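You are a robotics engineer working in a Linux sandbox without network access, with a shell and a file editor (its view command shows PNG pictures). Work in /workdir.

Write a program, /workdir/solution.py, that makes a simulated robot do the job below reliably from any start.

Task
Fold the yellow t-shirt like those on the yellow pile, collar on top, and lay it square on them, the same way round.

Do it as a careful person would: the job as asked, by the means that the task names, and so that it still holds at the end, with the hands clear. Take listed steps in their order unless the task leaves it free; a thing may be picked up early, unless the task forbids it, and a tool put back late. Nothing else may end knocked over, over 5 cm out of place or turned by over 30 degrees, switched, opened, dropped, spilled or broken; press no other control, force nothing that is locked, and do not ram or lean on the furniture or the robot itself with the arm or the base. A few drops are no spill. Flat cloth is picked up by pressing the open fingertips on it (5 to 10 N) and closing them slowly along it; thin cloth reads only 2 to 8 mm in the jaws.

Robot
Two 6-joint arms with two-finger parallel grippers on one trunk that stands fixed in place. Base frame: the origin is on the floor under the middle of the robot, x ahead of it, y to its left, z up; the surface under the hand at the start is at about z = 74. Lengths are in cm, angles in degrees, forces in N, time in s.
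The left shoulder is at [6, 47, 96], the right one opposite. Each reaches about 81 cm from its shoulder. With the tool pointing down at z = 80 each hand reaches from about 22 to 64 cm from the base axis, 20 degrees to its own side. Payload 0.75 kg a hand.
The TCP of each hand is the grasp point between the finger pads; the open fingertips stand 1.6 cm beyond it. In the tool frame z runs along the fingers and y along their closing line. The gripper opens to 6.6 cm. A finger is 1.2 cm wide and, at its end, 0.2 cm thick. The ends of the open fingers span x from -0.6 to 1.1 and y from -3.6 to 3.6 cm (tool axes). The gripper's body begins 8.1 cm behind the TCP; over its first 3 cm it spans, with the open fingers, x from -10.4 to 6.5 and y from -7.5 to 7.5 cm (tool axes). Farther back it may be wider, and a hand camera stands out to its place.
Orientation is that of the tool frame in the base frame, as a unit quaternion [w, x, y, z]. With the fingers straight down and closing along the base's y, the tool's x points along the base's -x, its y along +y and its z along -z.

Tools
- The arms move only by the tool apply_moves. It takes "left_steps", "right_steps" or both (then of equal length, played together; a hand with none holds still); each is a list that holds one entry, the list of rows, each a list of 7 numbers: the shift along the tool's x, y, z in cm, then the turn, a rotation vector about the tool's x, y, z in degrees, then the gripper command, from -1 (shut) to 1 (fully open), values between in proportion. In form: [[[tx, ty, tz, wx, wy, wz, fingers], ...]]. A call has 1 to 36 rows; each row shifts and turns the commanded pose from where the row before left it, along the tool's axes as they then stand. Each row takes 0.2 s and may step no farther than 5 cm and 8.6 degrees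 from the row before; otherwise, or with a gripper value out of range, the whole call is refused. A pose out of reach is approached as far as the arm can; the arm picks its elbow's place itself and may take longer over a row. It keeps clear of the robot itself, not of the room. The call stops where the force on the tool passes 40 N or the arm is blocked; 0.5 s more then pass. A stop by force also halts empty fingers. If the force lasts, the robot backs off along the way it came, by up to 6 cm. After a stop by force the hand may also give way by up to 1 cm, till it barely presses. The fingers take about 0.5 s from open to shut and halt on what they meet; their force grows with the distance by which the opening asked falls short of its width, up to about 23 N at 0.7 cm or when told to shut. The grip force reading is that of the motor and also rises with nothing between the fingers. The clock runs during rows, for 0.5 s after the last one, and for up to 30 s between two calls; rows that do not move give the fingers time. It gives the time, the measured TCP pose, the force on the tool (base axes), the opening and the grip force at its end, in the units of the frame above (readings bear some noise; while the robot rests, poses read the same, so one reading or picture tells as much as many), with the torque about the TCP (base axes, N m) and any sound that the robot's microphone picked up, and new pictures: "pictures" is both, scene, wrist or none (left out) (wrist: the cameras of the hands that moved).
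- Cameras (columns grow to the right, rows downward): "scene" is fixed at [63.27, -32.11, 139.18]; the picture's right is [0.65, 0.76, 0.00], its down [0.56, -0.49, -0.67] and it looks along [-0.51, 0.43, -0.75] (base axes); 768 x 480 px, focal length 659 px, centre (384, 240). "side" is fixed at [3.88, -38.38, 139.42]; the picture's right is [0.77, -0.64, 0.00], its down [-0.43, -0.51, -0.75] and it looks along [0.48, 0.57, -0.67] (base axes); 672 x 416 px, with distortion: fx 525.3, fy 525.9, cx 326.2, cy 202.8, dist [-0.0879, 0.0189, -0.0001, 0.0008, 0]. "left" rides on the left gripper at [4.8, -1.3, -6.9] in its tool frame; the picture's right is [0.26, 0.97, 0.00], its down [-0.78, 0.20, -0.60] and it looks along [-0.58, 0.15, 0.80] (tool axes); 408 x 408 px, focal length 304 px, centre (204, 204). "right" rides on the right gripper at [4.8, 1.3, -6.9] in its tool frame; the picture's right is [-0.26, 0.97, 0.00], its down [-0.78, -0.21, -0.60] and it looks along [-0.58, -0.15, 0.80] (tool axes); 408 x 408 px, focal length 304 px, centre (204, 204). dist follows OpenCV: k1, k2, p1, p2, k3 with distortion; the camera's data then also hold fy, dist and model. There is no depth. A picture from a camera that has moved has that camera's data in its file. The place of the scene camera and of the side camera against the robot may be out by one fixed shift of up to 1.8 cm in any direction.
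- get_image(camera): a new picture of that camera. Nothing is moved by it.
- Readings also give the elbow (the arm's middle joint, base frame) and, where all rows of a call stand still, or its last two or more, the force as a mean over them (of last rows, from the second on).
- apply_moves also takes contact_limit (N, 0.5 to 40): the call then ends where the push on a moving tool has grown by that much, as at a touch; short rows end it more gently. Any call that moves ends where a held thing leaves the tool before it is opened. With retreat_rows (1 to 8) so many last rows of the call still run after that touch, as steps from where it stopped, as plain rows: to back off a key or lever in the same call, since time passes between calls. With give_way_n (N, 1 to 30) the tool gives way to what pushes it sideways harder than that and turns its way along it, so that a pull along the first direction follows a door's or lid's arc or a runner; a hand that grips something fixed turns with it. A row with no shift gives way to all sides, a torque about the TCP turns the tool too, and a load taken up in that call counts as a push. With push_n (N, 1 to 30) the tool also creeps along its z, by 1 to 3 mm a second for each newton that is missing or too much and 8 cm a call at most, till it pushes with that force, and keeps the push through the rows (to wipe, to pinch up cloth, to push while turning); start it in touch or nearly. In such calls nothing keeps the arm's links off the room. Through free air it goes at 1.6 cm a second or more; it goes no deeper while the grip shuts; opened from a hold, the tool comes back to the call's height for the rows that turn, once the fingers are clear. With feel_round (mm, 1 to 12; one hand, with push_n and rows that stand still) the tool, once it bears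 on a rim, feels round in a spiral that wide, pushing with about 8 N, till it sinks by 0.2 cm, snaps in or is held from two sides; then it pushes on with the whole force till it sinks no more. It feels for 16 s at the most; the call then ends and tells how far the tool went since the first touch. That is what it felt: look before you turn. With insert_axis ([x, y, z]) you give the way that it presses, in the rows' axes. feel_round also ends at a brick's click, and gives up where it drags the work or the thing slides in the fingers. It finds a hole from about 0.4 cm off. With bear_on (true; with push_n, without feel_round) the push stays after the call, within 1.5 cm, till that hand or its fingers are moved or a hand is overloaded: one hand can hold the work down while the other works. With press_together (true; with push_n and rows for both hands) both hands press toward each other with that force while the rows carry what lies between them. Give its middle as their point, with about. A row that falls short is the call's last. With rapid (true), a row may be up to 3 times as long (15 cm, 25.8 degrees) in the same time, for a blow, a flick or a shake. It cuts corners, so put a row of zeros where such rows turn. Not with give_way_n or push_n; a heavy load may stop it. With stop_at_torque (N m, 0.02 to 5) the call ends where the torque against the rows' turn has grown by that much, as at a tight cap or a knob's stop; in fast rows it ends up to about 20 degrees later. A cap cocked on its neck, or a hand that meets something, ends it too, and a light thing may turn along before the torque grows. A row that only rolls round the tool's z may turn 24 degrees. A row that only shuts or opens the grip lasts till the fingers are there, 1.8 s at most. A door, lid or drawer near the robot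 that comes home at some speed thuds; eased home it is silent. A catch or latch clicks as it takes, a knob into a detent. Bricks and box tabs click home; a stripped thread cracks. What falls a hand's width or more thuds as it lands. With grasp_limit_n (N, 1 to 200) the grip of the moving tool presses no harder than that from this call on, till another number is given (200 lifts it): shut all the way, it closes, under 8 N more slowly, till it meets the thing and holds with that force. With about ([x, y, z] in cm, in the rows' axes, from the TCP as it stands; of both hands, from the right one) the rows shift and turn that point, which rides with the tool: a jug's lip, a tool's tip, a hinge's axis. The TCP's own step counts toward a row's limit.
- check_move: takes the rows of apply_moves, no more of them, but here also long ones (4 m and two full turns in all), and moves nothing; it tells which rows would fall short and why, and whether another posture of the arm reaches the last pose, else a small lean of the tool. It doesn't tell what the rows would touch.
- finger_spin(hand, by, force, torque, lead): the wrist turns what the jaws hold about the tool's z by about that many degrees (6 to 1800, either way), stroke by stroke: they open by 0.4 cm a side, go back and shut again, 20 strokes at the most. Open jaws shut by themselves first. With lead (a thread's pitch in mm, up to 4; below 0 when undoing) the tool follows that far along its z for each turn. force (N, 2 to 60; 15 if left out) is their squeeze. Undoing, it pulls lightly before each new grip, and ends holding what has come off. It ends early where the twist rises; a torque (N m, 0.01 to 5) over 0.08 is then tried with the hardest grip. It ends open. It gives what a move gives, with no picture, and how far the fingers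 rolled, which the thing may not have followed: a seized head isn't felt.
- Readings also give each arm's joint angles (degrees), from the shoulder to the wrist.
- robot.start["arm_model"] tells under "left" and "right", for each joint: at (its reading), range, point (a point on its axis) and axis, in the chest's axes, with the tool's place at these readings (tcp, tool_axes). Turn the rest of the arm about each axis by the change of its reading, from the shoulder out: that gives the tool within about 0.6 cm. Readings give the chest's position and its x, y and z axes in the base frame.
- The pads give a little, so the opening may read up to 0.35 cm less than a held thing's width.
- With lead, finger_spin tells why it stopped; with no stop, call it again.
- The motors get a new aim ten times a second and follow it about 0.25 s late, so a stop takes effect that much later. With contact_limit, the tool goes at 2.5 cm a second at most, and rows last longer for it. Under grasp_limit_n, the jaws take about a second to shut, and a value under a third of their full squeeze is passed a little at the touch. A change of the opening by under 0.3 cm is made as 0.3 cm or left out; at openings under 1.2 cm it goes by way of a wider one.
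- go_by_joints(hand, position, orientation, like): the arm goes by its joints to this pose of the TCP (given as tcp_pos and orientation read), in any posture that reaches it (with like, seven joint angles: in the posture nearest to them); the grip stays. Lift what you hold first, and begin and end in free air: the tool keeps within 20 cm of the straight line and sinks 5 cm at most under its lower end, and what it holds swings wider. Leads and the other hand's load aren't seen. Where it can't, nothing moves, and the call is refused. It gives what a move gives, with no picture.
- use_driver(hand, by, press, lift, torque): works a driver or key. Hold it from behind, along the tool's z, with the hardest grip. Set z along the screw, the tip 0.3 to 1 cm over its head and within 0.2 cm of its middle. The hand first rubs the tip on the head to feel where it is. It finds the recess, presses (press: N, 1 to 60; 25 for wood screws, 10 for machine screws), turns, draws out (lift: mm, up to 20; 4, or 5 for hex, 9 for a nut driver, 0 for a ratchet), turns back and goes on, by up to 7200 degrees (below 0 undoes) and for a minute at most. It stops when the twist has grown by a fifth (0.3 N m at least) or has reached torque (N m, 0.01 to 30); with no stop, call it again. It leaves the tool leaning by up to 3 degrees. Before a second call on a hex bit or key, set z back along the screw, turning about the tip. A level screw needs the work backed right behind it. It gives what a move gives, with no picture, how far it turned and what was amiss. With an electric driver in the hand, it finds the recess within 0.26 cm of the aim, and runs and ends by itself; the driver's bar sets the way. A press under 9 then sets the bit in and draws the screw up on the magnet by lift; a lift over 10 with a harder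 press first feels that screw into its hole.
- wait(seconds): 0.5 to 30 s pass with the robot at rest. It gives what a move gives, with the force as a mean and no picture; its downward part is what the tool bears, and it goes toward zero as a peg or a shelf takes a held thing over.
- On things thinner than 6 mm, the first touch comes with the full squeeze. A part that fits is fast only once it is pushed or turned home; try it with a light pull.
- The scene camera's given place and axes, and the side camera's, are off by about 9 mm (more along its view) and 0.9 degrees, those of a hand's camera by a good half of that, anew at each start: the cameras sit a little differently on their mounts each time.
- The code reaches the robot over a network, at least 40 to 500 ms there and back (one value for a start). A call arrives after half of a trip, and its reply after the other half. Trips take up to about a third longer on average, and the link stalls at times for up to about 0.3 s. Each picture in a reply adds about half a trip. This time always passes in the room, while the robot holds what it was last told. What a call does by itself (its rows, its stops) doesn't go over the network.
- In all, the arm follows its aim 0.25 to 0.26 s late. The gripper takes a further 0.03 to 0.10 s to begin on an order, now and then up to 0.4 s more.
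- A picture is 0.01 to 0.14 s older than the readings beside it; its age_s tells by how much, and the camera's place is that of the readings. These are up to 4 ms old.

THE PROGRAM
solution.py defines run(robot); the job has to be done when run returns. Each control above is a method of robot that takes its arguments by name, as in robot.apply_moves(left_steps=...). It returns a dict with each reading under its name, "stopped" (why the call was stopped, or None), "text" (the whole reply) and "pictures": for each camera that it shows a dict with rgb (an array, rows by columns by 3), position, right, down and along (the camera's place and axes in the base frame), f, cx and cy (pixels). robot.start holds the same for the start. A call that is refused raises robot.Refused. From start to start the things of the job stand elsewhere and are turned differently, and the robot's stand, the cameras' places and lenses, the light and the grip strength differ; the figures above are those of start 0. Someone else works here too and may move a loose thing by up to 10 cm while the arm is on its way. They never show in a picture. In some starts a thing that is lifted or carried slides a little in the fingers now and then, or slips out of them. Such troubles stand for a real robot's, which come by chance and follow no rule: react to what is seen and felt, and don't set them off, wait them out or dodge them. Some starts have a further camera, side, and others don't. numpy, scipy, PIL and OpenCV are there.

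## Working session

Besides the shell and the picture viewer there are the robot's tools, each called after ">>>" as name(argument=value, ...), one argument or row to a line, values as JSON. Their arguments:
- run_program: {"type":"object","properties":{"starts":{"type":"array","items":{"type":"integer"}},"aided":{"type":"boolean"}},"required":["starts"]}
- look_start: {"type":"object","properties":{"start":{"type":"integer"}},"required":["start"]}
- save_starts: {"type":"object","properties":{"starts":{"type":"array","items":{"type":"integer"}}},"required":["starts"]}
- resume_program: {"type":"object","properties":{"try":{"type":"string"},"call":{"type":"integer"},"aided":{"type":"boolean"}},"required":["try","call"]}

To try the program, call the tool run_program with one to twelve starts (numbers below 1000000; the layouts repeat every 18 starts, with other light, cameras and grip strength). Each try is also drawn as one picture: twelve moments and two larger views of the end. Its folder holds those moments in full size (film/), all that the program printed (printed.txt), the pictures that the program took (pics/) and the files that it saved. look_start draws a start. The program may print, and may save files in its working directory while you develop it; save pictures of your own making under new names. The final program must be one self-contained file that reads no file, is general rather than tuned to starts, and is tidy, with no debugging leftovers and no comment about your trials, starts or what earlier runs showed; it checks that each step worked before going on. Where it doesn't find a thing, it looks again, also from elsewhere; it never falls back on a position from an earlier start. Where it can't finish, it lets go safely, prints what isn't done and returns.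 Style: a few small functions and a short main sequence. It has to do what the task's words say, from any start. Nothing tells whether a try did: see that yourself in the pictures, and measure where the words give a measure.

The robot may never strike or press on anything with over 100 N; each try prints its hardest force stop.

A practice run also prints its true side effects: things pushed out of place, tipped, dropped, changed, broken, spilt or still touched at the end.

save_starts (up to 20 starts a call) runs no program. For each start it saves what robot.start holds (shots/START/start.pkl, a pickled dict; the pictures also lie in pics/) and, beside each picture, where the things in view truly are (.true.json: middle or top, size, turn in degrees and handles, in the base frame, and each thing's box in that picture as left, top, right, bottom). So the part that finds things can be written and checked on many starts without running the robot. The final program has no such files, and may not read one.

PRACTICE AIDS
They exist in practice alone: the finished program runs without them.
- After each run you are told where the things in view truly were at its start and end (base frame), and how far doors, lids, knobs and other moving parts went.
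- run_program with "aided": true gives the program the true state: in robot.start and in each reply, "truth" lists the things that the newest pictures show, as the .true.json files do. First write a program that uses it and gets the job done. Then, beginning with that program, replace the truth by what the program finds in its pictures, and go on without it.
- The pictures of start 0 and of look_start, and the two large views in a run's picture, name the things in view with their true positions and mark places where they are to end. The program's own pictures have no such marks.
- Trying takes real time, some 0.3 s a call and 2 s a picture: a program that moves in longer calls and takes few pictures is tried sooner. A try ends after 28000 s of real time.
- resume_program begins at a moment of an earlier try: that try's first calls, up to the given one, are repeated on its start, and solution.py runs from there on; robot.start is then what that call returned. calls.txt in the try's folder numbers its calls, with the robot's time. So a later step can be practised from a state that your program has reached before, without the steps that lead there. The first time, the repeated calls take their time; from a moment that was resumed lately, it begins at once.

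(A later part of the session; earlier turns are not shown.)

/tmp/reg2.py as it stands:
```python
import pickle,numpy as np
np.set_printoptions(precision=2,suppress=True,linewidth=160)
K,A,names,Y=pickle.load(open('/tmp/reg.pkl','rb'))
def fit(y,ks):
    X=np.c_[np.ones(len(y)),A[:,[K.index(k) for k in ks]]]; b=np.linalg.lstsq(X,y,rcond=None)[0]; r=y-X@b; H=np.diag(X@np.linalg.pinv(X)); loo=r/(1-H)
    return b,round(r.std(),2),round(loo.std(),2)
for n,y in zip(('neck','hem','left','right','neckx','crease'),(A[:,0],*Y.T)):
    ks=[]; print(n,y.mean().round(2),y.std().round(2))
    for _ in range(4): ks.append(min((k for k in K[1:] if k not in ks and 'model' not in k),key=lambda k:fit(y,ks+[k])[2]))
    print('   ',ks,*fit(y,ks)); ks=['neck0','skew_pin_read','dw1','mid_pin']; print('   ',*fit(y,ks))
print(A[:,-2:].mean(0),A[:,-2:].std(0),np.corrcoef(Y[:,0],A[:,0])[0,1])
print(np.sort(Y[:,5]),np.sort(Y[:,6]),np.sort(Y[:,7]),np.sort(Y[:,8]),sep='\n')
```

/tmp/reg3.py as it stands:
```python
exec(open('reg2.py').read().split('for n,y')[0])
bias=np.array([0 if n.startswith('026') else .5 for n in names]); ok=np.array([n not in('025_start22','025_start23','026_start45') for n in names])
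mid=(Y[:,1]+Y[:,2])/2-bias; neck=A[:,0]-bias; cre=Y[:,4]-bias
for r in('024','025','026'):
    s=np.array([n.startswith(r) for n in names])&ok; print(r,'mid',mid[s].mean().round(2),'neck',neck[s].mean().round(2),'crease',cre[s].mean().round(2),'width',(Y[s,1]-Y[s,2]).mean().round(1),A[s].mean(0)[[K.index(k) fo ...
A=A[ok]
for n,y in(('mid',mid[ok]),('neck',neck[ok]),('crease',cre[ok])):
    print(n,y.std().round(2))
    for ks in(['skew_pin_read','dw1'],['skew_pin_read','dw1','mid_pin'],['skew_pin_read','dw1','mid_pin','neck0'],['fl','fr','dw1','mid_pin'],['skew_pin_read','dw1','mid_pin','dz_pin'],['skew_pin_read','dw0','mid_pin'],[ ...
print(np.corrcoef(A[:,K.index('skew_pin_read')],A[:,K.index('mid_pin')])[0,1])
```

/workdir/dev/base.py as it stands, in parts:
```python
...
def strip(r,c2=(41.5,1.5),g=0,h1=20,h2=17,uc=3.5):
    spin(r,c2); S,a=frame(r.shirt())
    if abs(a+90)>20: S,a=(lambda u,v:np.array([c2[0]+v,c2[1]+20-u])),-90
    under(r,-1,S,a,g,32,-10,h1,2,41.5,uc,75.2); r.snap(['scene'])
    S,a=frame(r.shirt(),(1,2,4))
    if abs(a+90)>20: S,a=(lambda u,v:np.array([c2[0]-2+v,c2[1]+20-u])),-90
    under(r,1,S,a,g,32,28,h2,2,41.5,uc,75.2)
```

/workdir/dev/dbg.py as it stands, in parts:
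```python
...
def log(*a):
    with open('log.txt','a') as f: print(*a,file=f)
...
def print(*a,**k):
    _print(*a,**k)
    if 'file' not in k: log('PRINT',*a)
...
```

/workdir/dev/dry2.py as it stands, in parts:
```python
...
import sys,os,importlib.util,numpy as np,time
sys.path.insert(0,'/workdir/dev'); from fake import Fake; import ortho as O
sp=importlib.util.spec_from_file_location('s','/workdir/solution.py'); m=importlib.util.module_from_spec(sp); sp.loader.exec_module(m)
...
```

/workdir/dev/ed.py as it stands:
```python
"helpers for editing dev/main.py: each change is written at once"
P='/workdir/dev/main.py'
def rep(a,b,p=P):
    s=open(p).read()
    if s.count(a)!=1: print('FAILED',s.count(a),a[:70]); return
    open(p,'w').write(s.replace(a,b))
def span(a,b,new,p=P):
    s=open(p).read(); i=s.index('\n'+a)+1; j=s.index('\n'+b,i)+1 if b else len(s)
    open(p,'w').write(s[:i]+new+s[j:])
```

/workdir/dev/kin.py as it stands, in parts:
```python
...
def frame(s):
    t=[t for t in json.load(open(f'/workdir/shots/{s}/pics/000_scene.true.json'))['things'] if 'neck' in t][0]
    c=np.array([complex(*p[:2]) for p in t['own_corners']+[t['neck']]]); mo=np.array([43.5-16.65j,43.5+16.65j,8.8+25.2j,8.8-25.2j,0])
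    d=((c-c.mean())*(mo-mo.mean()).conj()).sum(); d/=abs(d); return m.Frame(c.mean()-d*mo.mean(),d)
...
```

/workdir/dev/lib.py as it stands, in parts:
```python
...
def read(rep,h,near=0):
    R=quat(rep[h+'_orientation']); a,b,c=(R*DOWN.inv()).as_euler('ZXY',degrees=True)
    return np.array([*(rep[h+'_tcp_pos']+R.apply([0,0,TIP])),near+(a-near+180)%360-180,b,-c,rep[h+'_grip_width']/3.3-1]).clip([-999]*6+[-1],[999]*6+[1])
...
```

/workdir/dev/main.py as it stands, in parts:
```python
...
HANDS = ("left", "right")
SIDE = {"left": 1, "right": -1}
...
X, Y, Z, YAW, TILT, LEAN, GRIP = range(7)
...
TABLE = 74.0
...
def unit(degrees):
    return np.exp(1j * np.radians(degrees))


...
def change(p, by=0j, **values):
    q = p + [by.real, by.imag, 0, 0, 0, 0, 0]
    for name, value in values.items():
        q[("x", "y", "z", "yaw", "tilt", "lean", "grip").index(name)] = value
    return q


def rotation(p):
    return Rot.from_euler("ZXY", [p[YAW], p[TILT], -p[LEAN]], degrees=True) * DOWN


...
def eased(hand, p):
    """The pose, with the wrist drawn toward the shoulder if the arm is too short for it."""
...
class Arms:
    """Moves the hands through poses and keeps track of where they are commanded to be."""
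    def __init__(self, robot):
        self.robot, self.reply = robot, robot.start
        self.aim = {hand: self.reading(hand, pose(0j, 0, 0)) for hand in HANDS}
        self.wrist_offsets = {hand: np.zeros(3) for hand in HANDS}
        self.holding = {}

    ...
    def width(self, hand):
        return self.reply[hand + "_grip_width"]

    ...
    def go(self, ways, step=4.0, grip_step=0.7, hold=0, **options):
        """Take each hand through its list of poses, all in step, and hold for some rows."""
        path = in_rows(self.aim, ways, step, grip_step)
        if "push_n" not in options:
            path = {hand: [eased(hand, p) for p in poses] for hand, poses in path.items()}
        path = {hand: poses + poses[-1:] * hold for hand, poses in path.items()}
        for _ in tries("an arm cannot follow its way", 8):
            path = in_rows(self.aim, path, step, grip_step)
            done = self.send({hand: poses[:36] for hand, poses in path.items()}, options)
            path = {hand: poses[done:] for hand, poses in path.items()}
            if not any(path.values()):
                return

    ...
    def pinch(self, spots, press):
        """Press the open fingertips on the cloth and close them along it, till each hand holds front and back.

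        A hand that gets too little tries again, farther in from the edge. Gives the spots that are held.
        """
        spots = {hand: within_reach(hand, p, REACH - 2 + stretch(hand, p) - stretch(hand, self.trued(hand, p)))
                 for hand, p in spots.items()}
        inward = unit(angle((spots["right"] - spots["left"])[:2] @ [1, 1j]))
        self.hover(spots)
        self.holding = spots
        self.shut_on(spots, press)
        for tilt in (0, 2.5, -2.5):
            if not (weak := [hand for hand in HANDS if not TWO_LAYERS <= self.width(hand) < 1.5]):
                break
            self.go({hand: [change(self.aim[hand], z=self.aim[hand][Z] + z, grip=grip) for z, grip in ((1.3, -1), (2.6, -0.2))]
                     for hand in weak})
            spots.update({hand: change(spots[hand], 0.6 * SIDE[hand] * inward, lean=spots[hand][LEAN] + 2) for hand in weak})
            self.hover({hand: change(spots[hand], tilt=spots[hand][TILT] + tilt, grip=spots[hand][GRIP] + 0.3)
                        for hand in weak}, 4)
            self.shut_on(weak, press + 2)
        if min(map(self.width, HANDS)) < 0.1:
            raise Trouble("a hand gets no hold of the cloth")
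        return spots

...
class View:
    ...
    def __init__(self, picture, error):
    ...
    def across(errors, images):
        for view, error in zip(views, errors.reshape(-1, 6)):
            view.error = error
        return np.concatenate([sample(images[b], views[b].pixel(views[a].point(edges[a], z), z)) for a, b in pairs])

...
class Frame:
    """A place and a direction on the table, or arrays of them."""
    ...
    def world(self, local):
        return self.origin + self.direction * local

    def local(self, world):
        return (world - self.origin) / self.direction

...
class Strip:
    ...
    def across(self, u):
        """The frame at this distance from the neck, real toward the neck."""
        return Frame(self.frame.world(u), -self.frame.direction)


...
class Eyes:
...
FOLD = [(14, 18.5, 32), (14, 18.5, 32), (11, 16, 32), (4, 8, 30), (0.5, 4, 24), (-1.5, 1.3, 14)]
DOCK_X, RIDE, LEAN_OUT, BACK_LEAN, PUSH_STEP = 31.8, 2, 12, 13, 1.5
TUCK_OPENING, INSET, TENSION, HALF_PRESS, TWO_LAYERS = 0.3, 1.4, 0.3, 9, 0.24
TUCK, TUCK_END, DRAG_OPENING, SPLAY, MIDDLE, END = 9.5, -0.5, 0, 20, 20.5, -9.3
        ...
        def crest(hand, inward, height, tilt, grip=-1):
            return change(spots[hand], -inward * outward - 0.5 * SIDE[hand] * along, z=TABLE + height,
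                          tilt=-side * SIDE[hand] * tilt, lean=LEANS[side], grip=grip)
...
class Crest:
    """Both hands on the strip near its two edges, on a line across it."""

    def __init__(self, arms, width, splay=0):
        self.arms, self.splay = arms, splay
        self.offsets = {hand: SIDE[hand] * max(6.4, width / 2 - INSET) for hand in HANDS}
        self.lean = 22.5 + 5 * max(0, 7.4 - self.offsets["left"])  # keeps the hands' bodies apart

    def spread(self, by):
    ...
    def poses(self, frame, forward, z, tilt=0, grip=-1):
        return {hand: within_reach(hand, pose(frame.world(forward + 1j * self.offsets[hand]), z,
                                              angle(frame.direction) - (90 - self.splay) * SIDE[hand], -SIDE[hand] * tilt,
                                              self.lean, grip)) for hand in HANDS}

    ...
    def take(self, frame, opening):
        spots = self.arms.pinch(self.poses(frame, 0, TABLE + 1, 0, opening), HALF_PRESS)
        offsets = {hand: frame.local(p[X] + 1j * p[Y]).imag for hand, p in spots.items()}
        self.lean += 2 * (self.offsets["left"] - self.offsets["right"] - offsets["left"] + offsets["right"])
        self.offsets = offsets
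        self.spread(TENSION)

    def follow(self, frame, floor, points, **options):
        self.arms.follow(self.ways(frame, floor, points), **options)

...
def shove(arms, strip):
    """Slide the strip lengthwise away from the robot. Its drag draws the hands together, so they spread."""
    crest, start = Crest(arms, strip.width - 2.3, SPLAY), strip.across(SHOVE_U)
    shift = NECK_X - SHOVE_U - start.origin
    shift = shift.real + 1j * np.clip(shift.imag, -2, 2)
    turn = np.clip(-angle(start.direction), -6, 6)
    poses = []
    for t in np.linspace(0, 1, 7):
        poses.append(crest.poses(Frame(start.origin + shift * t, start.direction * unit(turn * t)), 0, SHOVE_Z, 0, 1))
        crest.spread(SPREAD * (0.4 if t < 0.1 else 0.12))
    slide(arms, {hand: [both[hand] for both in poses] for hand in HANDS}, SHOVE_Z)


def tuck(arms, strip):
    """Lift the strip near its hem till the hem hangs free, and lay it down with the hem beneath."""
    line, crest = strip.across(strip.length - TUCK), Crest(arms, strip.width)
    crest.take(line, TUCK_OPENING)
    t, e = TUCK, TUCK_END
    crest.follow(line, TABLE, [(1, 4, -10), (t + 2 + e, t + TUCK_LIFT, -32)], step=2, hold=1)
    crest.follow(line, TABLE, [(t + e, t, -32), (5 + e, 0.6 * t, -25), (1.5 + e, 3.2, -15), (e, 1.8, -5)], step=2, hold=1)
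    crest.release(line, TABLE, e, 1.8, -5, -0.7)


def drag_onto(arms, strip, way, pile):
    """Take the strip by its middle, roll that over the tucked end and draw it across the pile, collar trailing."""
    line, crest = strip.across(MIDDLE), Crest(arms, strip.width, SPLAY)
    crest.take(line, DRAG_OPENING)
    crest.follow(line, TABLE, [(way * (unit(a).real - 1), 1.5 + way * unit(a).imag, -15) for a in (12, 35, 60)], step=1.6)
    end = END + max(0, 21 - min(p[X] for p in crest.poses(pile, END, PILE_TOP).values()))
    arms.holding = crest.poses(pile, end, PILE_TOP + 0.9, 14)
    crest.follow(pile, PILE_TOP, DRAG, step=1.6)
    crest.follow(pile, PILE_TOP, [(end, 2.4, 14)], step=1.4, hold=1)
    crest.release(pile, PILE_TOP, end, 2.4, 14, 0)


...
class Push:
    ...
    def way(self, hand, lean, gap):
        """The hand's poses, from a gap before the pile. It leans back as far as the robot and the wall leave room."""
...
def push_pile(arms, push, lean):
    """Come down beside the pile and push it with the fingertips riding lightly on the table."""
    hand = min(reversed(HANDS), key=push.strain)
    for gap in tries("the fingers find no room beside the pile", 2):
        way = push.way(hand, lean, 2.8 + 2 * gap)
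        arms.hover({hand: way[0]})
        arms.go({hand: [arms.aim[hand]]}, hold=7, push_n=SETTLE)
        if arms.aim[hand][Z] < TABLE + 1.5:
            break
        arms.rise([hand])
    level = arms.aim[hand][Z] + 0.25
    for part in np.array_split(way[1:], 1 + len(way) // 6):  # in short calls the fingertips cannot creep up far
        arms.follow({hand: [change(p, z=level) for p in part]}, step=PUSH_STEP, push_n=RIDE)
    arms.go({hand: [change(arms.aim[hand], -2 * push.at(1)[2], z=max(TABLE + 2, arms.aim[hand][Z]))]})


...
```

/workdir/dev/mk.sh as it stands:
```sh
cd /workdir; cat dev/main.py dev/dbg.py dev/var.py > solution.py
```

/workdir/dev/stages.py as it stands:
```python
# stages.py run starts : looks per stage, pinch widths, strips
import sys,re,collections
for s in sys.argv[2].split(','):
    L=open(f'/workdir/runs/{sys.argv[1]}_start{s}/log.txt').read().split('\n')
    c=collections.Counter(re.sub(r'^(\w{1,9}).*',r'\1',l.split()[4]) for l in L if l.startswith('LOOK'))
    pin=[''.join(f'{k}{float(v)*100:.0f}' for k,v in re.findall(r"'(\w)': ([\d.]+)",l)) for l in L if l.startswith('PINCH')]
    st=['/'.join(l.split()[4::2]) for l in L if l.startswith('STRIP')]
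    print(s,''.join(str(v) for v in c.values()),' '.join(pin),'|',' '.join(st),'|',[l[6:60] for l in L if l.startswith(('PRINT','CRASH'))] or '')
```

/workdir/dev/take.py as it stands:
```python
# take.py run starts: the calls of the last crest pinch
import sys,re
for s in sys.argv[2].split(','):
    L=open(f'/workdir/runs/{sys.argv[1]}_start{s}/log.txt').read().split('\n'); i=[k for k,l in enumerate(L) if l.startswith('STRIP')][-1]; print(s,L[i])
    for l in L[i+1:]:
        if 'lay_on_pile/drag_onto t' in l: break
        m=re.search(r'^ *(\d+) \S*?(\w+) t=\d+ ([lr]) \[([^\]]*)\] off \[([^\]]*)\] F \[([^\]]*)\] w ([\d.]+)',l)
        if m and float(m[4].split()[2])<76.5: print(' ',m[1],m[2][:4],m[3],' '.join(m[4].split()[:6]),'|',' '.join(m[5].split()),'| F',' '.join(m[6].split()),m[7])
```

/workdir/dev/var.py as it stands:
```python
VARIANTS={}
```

```bash
cd /workdir; sed -n '/^TEST/,$p' runs/027_start1/log.txt | grep -v 'rise' | cut -c1-260 | sed 's/  */ /g' | grep -v '^\(left\|right\|chest\|time\)' | head -60
```

```text
TEST axis 58 44.0 {'insert_axis': [0.6946583704589974, 0.0, 0.7193398003386511]}
 5 hover t=15 l [ 58. 6.8 78.3 -69.9 -0.9 44.9 0. ] off [-0. -0.1 0.2 -0.3 -0.3 -0.4] F [-3.5 1.5 1.6] w 3.24 
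 5 hover t=15 r [58. -6.8 78.3 71.4 -3. 44.1 0. ] off [-0.1 0.1 0.1 0.3 0.6 -0.1] F [-4.3 -1.1 1. ] w 3.28 
 6 hover t=16 l [ 58. 6.8 74.9 -69.9 -0.8 44.9 0. ] off [-0.1 -0.1 0.3 -0.2 -0.3 -0.2] F [-4.1 4. 3.4] w 3.24 
 6 hover t=16 r [58. -6.8 74.9 71.4 -3. 44.1 0. ] off [-0.1 -0.1 0.1 -0.1 0.5 -0.1] F [-3.6 -2.4 2.8] w 3.28 
 7 t=18 l [ 58. 6.8 74.9 -69.9 -0.8 44.9 0. ] off [ 0.5 -0.4 0.2 -0.1 0.3 0.9] F [-4.9 2.7 9.7] w 3.24 
 7 t=18 r [58. -6.8 74.9 71.4 -3. 44.1 0. ] off [ 0.4 0.4 -0. -0.3 0.1 1. ] F [-5.5 -3.6 9.8] w 3.28 
 8 t=22 l [ 58.5 6.4 75.1 -70. -0.5 45.7 -1. ] off [ 0.3 -0.1 0. 0.3 0.3 0.8] F [-2.9 2.1 11.2] w 0.3 
 8 t=22 r [58.4 -6.5 74.9 71.1 -2.9 45. -1. ] off [ 0.3 0.2 0. -0.1 -0.4 0.3] F [-1. -2. 10.1] w 0.18 
 9 t=24 l [ 58.8 6.3 76. -69.6 -0.2 46.5 0. ] off [-0.1 0. -0.9 0. -0.3 -0.4] F [ 3.4 -1.2 6.4] w 3.26 
 9 t=24 r [58.7 -6.3 76. 71. -3.3 45.4 0. ] off [-0.2 -0.1 -1.1 0.1 0.2 -0.8] F [3.5 2. 4.3] w 3.22 
TEST plain 55 25.250000000000004 {}
 11 hover t=27 l [ 55. 6.8 78.3 -70.1 -1.2 25.9 0. ] off [-0.5 0.1 -1.2 -0.4 -0.3 -1.6] F [ 1.5 -0.6 1. ] w 3.3 
 11 hover t=27 r [55. -6.8 78.3 72.3 -2.1 26. 0. ] off [-0.3 -0.4 -0.8 0.5 0.3 -0.8] F [1.2 1.4 1. ] w 3.26 
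 12 hover t=28 l [ 55. 6.8 74.9 -70. -1.2 25.9 0. ] off [-0.2 -0. -0.1 -0.4 0. -0.6] F [-5.3 5.1 12.5] w 3.28 
 12 hover t=28 r [55. -6.8 74.9 72.3 -2.1 25.9 0. ] off [-0.2 -0.3 -0.2 0.4 0.1 -0.3] F [-4.8 -4.3 11. ] w 3.26 
 13 t=30 l [ 55. 6.8 74.9 -70. -1.2 25.9 0. ] off [-0.2 -0.1 -0.1 -0.4 0.1 -0.4] F [-1.7 1.5 11.6] w 3.28 
 13 t=30 r [55. -6.8 74.9 72.3 -2.1 25.9 0. ] off [-0.2 -0.2 -0.2 0.3 0. -0.5] F [-6. -3.6 10.2] w 3.26 
 14 t=38 l [ 54.8 6.8 74.8 -70.5 -1.1 25.5 -1. ] off [ 0.1 -0. 0. 0.4 -0.2 0.5] F [ 0.4 0.1 10.8] w 0.28 
 14 t=38 r [54.8 -7.1 74.7 72.7 -2.1 25.5 -1. ] off [ 0.2 0.2 0. -0.4 0. 0.7] F [-2.5 -2.4 11.6] w 0.4 
 15 t=44 l [ 54.9 6.7 76. -70.1 -1.3 26. 0. ] off [-0.4 0.2 -1.2 -0.4 -0.1 -1. ] F [ 1.2 -0.4 5.3] w 3.26 
 15 t=44 r [55. -6.9 76. 72.3 -2.1 26.1 0. ] off [-0.3 -0.2 -1.3 0.5 0.2 -1.1] F [-0.7 0.5 3.4] w 3.28 
TEST axis 50 25.250000000000004 {'insert_axis': [0.42656873990145855, 0.0, 0.904455145454368]}
 17 hover t=47 l [ 50. 6.8 78.3 -69.9 -1.2 25.8 0. ] off [-0.4 0.4 -0.8 -0.5 -0.3 -1.3] F [ 1.7 -1.1 1. ] w 3.28 
 17 hover t=47 r [50. -6.8 78.3 72.4 -2.1 26. 0. ] off [-0.4 -0.2 -0.9 0.7 0.4 -1.1] F [0.7 0.6 0.5] w 3.3 
 18 hover t=48 l [ 50. 6.8 74.9 -69.8 -1.1 25.7 0. ] off [-0.2 0.3 -0.1 -0.5 -0.1 -0.5] F [-2.5 2.5 10.7] w 3.26 
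 18 hover t=48 r [50. -6.8 74.9 72.3 -2.1 25.9 0. ] off [-0.1 -0.1 -0.2 0.3 0.1 -0.3] F [-1.3 -1.4 8.2] w 3.3 
 19 t=50 l [ 50. 6.8 74.9 -69.8 -1.1 25.7 0. ] off [-0.2 0.2 -0.1 -0.4 -0. -0.4] F [-3.2 3.3 11.1] w 3.26 
 19 t=50 r [50. -6.8 74.9 72.3 -2.1 25.9 0. ] off [-0.1 -0.1 -0.2 0.2 0.1 -0.3] F [-2.3 -2.3 10.1] w 3.3 
 20 t=58 l [ 49.8 7.1 74.8 -70.2 -1.1 25.4 -1. ] off [ 0.2 -0. -0. 0. 0.1 0.2] F [-2.2 1.2 10.7] w 0.28 
 20 t=58 r [49.9 -7. 74.7 72.6 -2.1 25.6 -1. ] off [ 0.2 0.1 0. -0.1 -0.4 0.1] F [-2.5 -2.4 10.3] w 0.52 
 21 t=64 l [ 50. 7. 76. -70.2 -1. 25.5 0. ] off [-0.3 0.1 -1.2 -0.2 -0.4 -0.8] F [ 1.8 -2.5 4. ] w 3.28 
 21 t=64 r [50.1 -6.9 76. 72.5 -2.4 25.8 0. ] off [-0.3 -0.2 -1.3 0.2 0.5 -1.1] F [1.5 1.1 1.8] w 3.32 
```

```bash
cd /workdir; cat > dev/p28.py <<'E'

def run(robot):
    arms = Arms(robot)
    for name in ('axis', 'plain'):
        spots = Crest(arms, 18, SPLAY).poses(Frame(45 + 0j, 1), 0, TABLE + 14, 0, 0)
        spots = {h: change(p, lean=35) for h, p in spots.items()}
        opt = dict(insert_axis=rotation(spots['left']).inv().apply([0, 0, -1]).tolist()) if name == 'axis' else {}
        log('TEST', name, opt)
        arms.go({h: [p] for h, p in spots.items()}, hold=2)
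        arms.go({h: [arms.aim[h]] for h in HANDS}, hold=5, push_n=9, **opt); log(arms.reply['text'][:300])
E
cat dev/main.py dev/dbg.py dev/var.py dev/p28.py > solution.py
```

```text
(no output)
```

>>> run_program(
  starts=[15],
)

```text
start 15: the program ran to its end; ended at 10 s after 4 calls; force stops 0; side effects: none; picture: runs/028_start15/film.png
truly, at the start (base frame, cm): yellow t-shirt middle [41.7, 2.0, 74.2], its own corners (two of the hem, then the upper outer ends) [[65.7, -13.4, 74.2], [63.9, 19.8, 74.2], [28.9, 26.6, 74.3], [31.5, -23.8, 74.3]], the middle of its top edge [21.4, 0.9, 74.2], 100% lying open; letter cube middle [26.1, 37.8, 75.6], turned -86.0 degrees; round bead middle [30.5, 40.2, 75.7], turned -74.0 degrees; letter cube middle [26.1, 42.6, 75.6], turned -90.0 degrees; end ball middle [30.5, 45.0, 75.7], turned -90.0 degrees; pin board middle [28.3, 45.0, 74.7], turned -90.0 degrees; letter cube middle [26.1, 47.4, 75.6], turned -94.0 degrees
truly, at the end (base frame, cm): yellow t-shirt middle [41.7, 2.0, 74.2], its own corners (two of the hem, then the upper outer ends) [[65.7, -13.4, 74.2], [63.9, 19.8, 74.2], [28.9, 26.6, 74.3], [31.5, -23.8, 74.3]], the middle of its top edge [21.4, 0.9, 74.2], 100% lying open; folded yellow t-shirt middle [51.7, -41.6, 77.1], turned -113.0 degrees; folded yellow t-shirt middle [51.2, -41.9, 75.0], turned -115.0 degrees; letter cube middle [26.1, 37.8, 75.6], turned -86.0 degrees; round bead middle [30.5, 40.2, 75.7], turned -74.0 degrees; letter cube middle [26.1, 42.6, 75.6], turned -90.0 degrees; end ball middle [30.5, 45.0, 75.7], turned -90.0 degrees; pin board middle [28.3, 45.0, 74.7], turned -90.0 degrees; leaflet middle [74.2, 41.5, 87.3], turned -90.0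 degrees
```

```bash
cd /workdir; sed -n '/^TEST/,$p' runs/028_start15/log.txt | grep -v 'rise' | cut -c1-260 | sed 's/  */ /g' | grep -v '^\(left\|right\|chest\|time\)' | head -60; sh dev/mk.sh
```

```text
TEST axis {'insert_axis': [0.5735764363510463, 5.551115123125783e-17, 0.8191520442889918]}
 1 t=4 l [ 45. 7.6 88. -70. 0. 35. 0. ] off [-0.1 0. 0.4 -0.2 0. 0.3] F [-0.2 0.9 0.6] w 3.23 
 1 t=4 r [45. -7.6 88. 70. 0. 35. 0. ] off [-0.1 -0.1 0. 0.2 0.3 -0.1] F [-2.3 -2.3 0.9] w 3.25 
 2 t=6 l [ 45. 7.6 88. -70. 0. 35. 0. ] off [ 0.1 -0.2 -1.5 -0.4 -0.1 0.2] F [0. 0.2 0.9] w 3.23 
 2 t=6 r [45. -7.6 88. 70. 0. 35. 0. ] off [ 0.2 0.2 -1.7 0.3 -0. 0.6] F [0.2 0.3 1.6] w 3.25 
TEST plain {}
 3 t=8 l [ 45. 7.6 88. -70. 0. 35. 0. ] off [-0.2 0.2 -1.7 0.1 -0.7 -1.2] F [ 1.4 -2.3 -2.2] w 3.23 
 3 t=8 r [45. -7.6 88. 70. 0. 35. 0. ] off [-0.3 -0.4 -1.9 -0.4 1.3 -1.6] F [ 3.8 1.7 -2.1] w 3.25 
 4 t=10 l [ 45. 7.6 88. -70. 0. 35. 0. ] off [ 0.2 -0.8 -2.4 0.2 -0.3 -0.6] F [-3.2 3.1 0.9] w 3.23 
 4 t=10 r [45. -7.6 88. 70. 0. 35. 0. ] off [ 0.3 0.7 -2.5 -0.6 0.6 -0.7] F [-2.3 -2.2 1.3] w 3.25 
```

```bash
cd /tmp; cat > reg4.py <<'E'
exec(open('reg3.py').read().split('for r in')[0])
c=.94*A[:,K.index('skew_pin_read')]+.68*A[:,K.index('mid_pin')]; K.append('c'); A=np.c_[A,c]; K.append('s'); A=np.c_[A,c+3*A[:,K.index('dw1')]]
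s26=np.array([n.startswith('026') for n in names]); K.append('old'); A=np.c_[A,~s26]
A=A[ok]; print(A[:,-3:].mean(0),A[:,-3:].std(0))
for n,y in(('mid',mid[ok]),('neck',neck[ok]),('crease',cre[ok])):
    for ks in(['c','dw1'],['s','old']): print(n,ks,*fit(y,ks))
E
python3 reg4.py;  cd /workdir; python3 dev/take.py 026 45 | tail -8; python3 dev/stages.py 026 36,37,40,41,42,43,45,46,47,49,51,53 | cut -c1-260
```

```text
[-0.19 -0.38  0.67] [0.61 0.81 0.47]
mid ['c', 'dw1'] [0.96 0.93 4.26] 0.88 0.99
mid ['s', 'old'] [0.67 1.1  0.38] 0.88 1.0
neck ['c', 'dw1'] [0.83 1.64 4.32] 1.07 1.21
neck ['s', 'old'] [ 1.11  1.57 -0.41] 1.05 1.16
crease ['c', 'dw1'] [0.46 0.53 2.66] 0.61 0.7
crease ['s', 'old'] [0.15 0.65 0.43] 0.59 0.67
  89 shut r 57.8 -4.8 74.6 69.1 -1.8 34.2 | 0.5 0.7 -0. 0.3 -0.3 0.8 | F -5.5 -3.9 10. 0.34
  92 hove l 57.7 6.9 75.6 -77. 3.8 39.5 | -0.8 0.3 -1.5 -0.5 -1. -1.7 | F -4.6 2.9 2.2 4.31
  93 shut l 57.7 6.9 75.6 -77. 3.8 39.5 | 0.3 -0.1 -1.8 0.3 -0.6 -1.1 | F -2.7 3.7 6.3 4.31
  94 shut l 57.9 6.8 73.8 -76.8 3.1 38.4 | -0.1 -0.6 -0. -0.1 0.1 0.1 | F -10.5 7.9 13.2 0.17
  95 pinc l 57.8 6.2 76.3 -76.9 3.3 38.5 | -0.4 0.4 -2.6 -0.1 -1.1 -1.2 | F 5.6 -3.2 -4. 2.62
  97 hove l 57.6 6.3 75.6 -77.2 6.4 41.6 | -0.6 -0.1 -1.1 -0.7 -0.6 -0.9 | F -3.4 1.9 1.8 4.31
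  98 shut l 57.6 6.3 75.6 -77.2 6.4 41.6 | 0.7 -1.2 -1.4 0.4 -0.4 0.4 | F -5. 3.8 9. 4.31
  99 shut l 58.3 5.1 74.2 -76.8 6. 42. | 0.6 -1.2 -0.2 -0. 1.1 0.8 | F -4.2 3.8 13.2 0.27
36 2121111424 l32r34 l31r18 r48 r31 l64r43 l22r31 l46 | 42.0/16.0 42.4/15.3 40.7/16.1 32.6/15.2 32.0/15.6 | ['A move was cut short: stopped in row 5 (right hand): t', 'A move was cut short: stopped in row 6 (right hand): t', 'A move was cut short: stopped in r
37 2121111323 l57r54 l65r66 l63r43 l31r22 r72 | 43.1/15.8 42.0/15.3 41.0/15.8 34.3/15.3 30.8/15.3 | 
40 2121111424 l31r34 l28r34 l64r64 l25r45 | 42.1/16.3 42.1/16.0 40.8/17.0 32.7/16.6 32.7/16.4 | 
41 2121111423 l35r35 l58r23 r52 l61r67 l20r17 l58r70 | 42.0/16.8 41.5/16.5 41.1/17.0 31.8/16.5 31.6/16.5 | 
42 2121111323 l29r64 l35r29 l54r42 l35r32 | 43.5/17.1 43.5/16.5 42.0/17.5 32.6/16.8 29.8/16.8 | 
43 2121111223 l33r35 l25r35 l28r45 l15r65 l23 l0 l45 | 41.8/16.9 41.3/16.7 40.0/17.0 31.6/16.8 31.5/16.8 | 
45 2121111324 l32r59 l32r36 l61r59 l32r51 l0r34 l17 l27 | 42.5/17.3 42.9/16.5 41.6/17.3 32.1/16.8 30.3/16.8 | 
46 2121111323 l30r35 l32r38 l57r43 l68r65 | 41.8/15.9 41.2/15.9 40.2/16.5 32.2/16.1 31.8/16.1 | 
47 2121111423 l32r0 r29 l57r37 l60r55 l40r45 | 42.5/15.5 42.5/15.3 41.6/15.8 31.8/15.5 28.8/15.5 | 
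49 2121111223 l32r26 l29r35 l125r109 l42r64 l42r54 l38r58 | 42.6/15.8 41.8/15.8 40.8/16.0 32.8/15.8 31.3/15.8 | 
51 2121111525 l32r40 l38r40 l154r179 l30r67 l72r59 l21r21 l25r67 | 42.6/15.5 41.9/15.3 42.6/15.5 33.0/15.5 32.0/15.3 | 
53 2121111423 l34r59 l34r28 l67r28 l28r20 r45 | 43.5/15.3 42.0/15.4 41.7/15.5 34.3/16.0 31.0/15.9 | 
```

```bash
cd /workdir; cat > /tmp/e.py <<'E'
import sys; sys.path.insert(0,'/workdir/dev')
from ed import *
rep('''        if "push_n" not in options:
            path = {hand: [eased(hand, p) for p in poses] for hand, poses in path.items()}
''','''        if "push_n" in options:  # press straight down, however the hands lean
            down = sum(rotation(p).inv().apply([0, 0, -1]) for poses in path.values() for p in poses)
            options["insert_axis"] = (down / np.linalg.norm(down)).tolist()
        else:
            path = {hand: [eased(hand, p) for p in poses] for hand, poses in path.items()}
''')
rep('''            self.go({hand: [change(self.aim[hand], z=self.aim[hand][Z] + z, grip=grip) for z, grip in ((1.3, -1), (2.6, -0.2))]
                     for hand in weak})
            spots.update({hand: change(spots[hand], 0.6 * SIDE[hand] * inward, lean=spots[hand][LEAN] + 2) for hand in weak})
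''','''            for hand in weak:
                by = 1.1 if self.width(hand) < 0.1 else 0.5
                spots[hand] = change(spots[hand], by * SIDE[hand] * inward, lean=spots[hand][LEAN] + 3.3 * by)
            self.go({hand: [change(self.aim[hand], z=self.aim[hand][Z] + z, grip=grip) for z, grip in ((1.3, -1), (2.6, -0.2))]
                     for hand in weak})
''')
rep('''    def __init__(self, arms, width, splay=0):
        self.arms, self.splay = arms, splay
        self.offsets = {hand: SIDE[hand] * max(6.4, width / 2 - INSET) for hand in HANDS}
        self.lean = 22.5 + 5 * max(0, 7.4 - self.offsets["left"])  # keeps the hands' bodies apart
''','''    def __init__(self, arms, offset, splay=0):
        self.arms, self.splay = arms, splay
        self.offsets = {hand: SIDE[hand] * offset for hand in HANDS}
        self.lean = 22.5 + 5 * max(0, 7.4 - offset)  # keeps the hands' bodies apart
''')
rep('''    def follow(self, frame, floor, points, **options):''','''    def lead(self, frame):
        """By how much the left hand stands ahead of the right, each along its closing line."""
        places = {hand: frame.local(p[X] + 1j * p[Y]) for hand, p in self.arms.aim.items()}
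        return (places["left"] / unit(self.splay) - places["right"] * unit(self.splay)).real

    def follow(self, frame, floor, points, **options):''')
rep("Crest(arms, strip.width - 2.3, SPLAY)","Crest(arms, max(6.4, strip.width / 2 - 2.55), SPLAY)")
rep("Crest(arms, strip.width)\n","Crest(arms, max(6.4, strip.width / 2 - 1.5))\n")
rep("strip.across(MIDDLE), Crest(arms, strip.width, SPLAY)","strip.across(MIDDLE), Crest(arms, max(5.8, strip.width / 2 - 2.1), SPLAY)")
rep('''    crest.take(line, DRAG_OPENING)
''','''    crest.take(line, DRAG_OPENING)
    lead = crest.lead(line)
''')
rep('''    end = END + max(''','''    # The shirt swings toward the hand that holds it nearer to the collar or has drawn more of it into its jaws.
    swing = np.clip(lead + 3 * (arms.width("left") - arms.width("right")) + 0.4, -2, 2)
    pile = Frame(pile.world(-1.1j * swing), pile.direction * unit(-1.5 * swing))
    end = END + max(''')
rep("TUCK_OPENING, INSET, TENSION, HALF_PRESS, TWO_LAYERS = 0.3, 1.4, 0.3, 9, 0.24","TUCK_OPENING, TENSION, HALF_PRESS, TWO_LAYERS = 0.3, 0.4, 9, 0.24")
rep("PUSH_STEP = 31.8, 2, 12, 13, 1.5","PUSH_STEP = 31.8, 1.5, 12, 13, 1.2")
rep('''    for part in np.array_split(way[1:], 1 + len(way) // 6):  # in short calls the fingertips cannot creep up far
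''','''    for part in np.array_split(way[1:], 1 + len(way) // 8):  # in short calls the fingertips cannot creep up far
''')
E
python3 /tmp/e.py; sh dev/mk.sh; python3 dev/dry2.py 0 4 2>&1 | cut -c1-200 | tail; grep -n "tips\[0\]\|t = np.r_" dev/main.py
```

```text
== 0 37.2 -45.5 33  33-30/4(c4)  31-8/3(c4)  30-0/-2(c4)
LIMIT lay_on_pile/drag_onto right [ 59.1  12.1  32.3  17.5  16.8 -56.9  21.2] [ 61.8  16.6  35.5  63.8  21.  -19.9  23.7]
LIMIT drag_onto/release/release right [ 60.1   3.4  32.3  37.6  16.8 -56.9  21.2] [ 61.8  16.6  34.4  63.8  31.4 -29.6  22. ]  31-18/8(c3)  36-39/15(c3)  38-46/27(c4)  4s
== 4 57.6 -51.8 -27  56-55/-20(c3)  57-52/-12(c8)  56-55/-4(c3)  51-36/45(c10)  41-25/45(c3)  32-7/11(c5)  32+1/1(c3)  35-12/25(c3)  44-32/31(c4)  50-52/-5(c4)  57-53/-17(c5)  8s|
766:        t = np.r_[0, np.linspace(0, 1, int(abs(self.chord) / 1.5) + 2)]
768:        room = min((tips[0].real - 25) / max(heading[0].real, 0.1), (tips[0].imag + 51) / max(heading[0].imag, 0.1))
769:        tips[0] -= (gap - 0.8 * (room < 0)) * heading[0]
```

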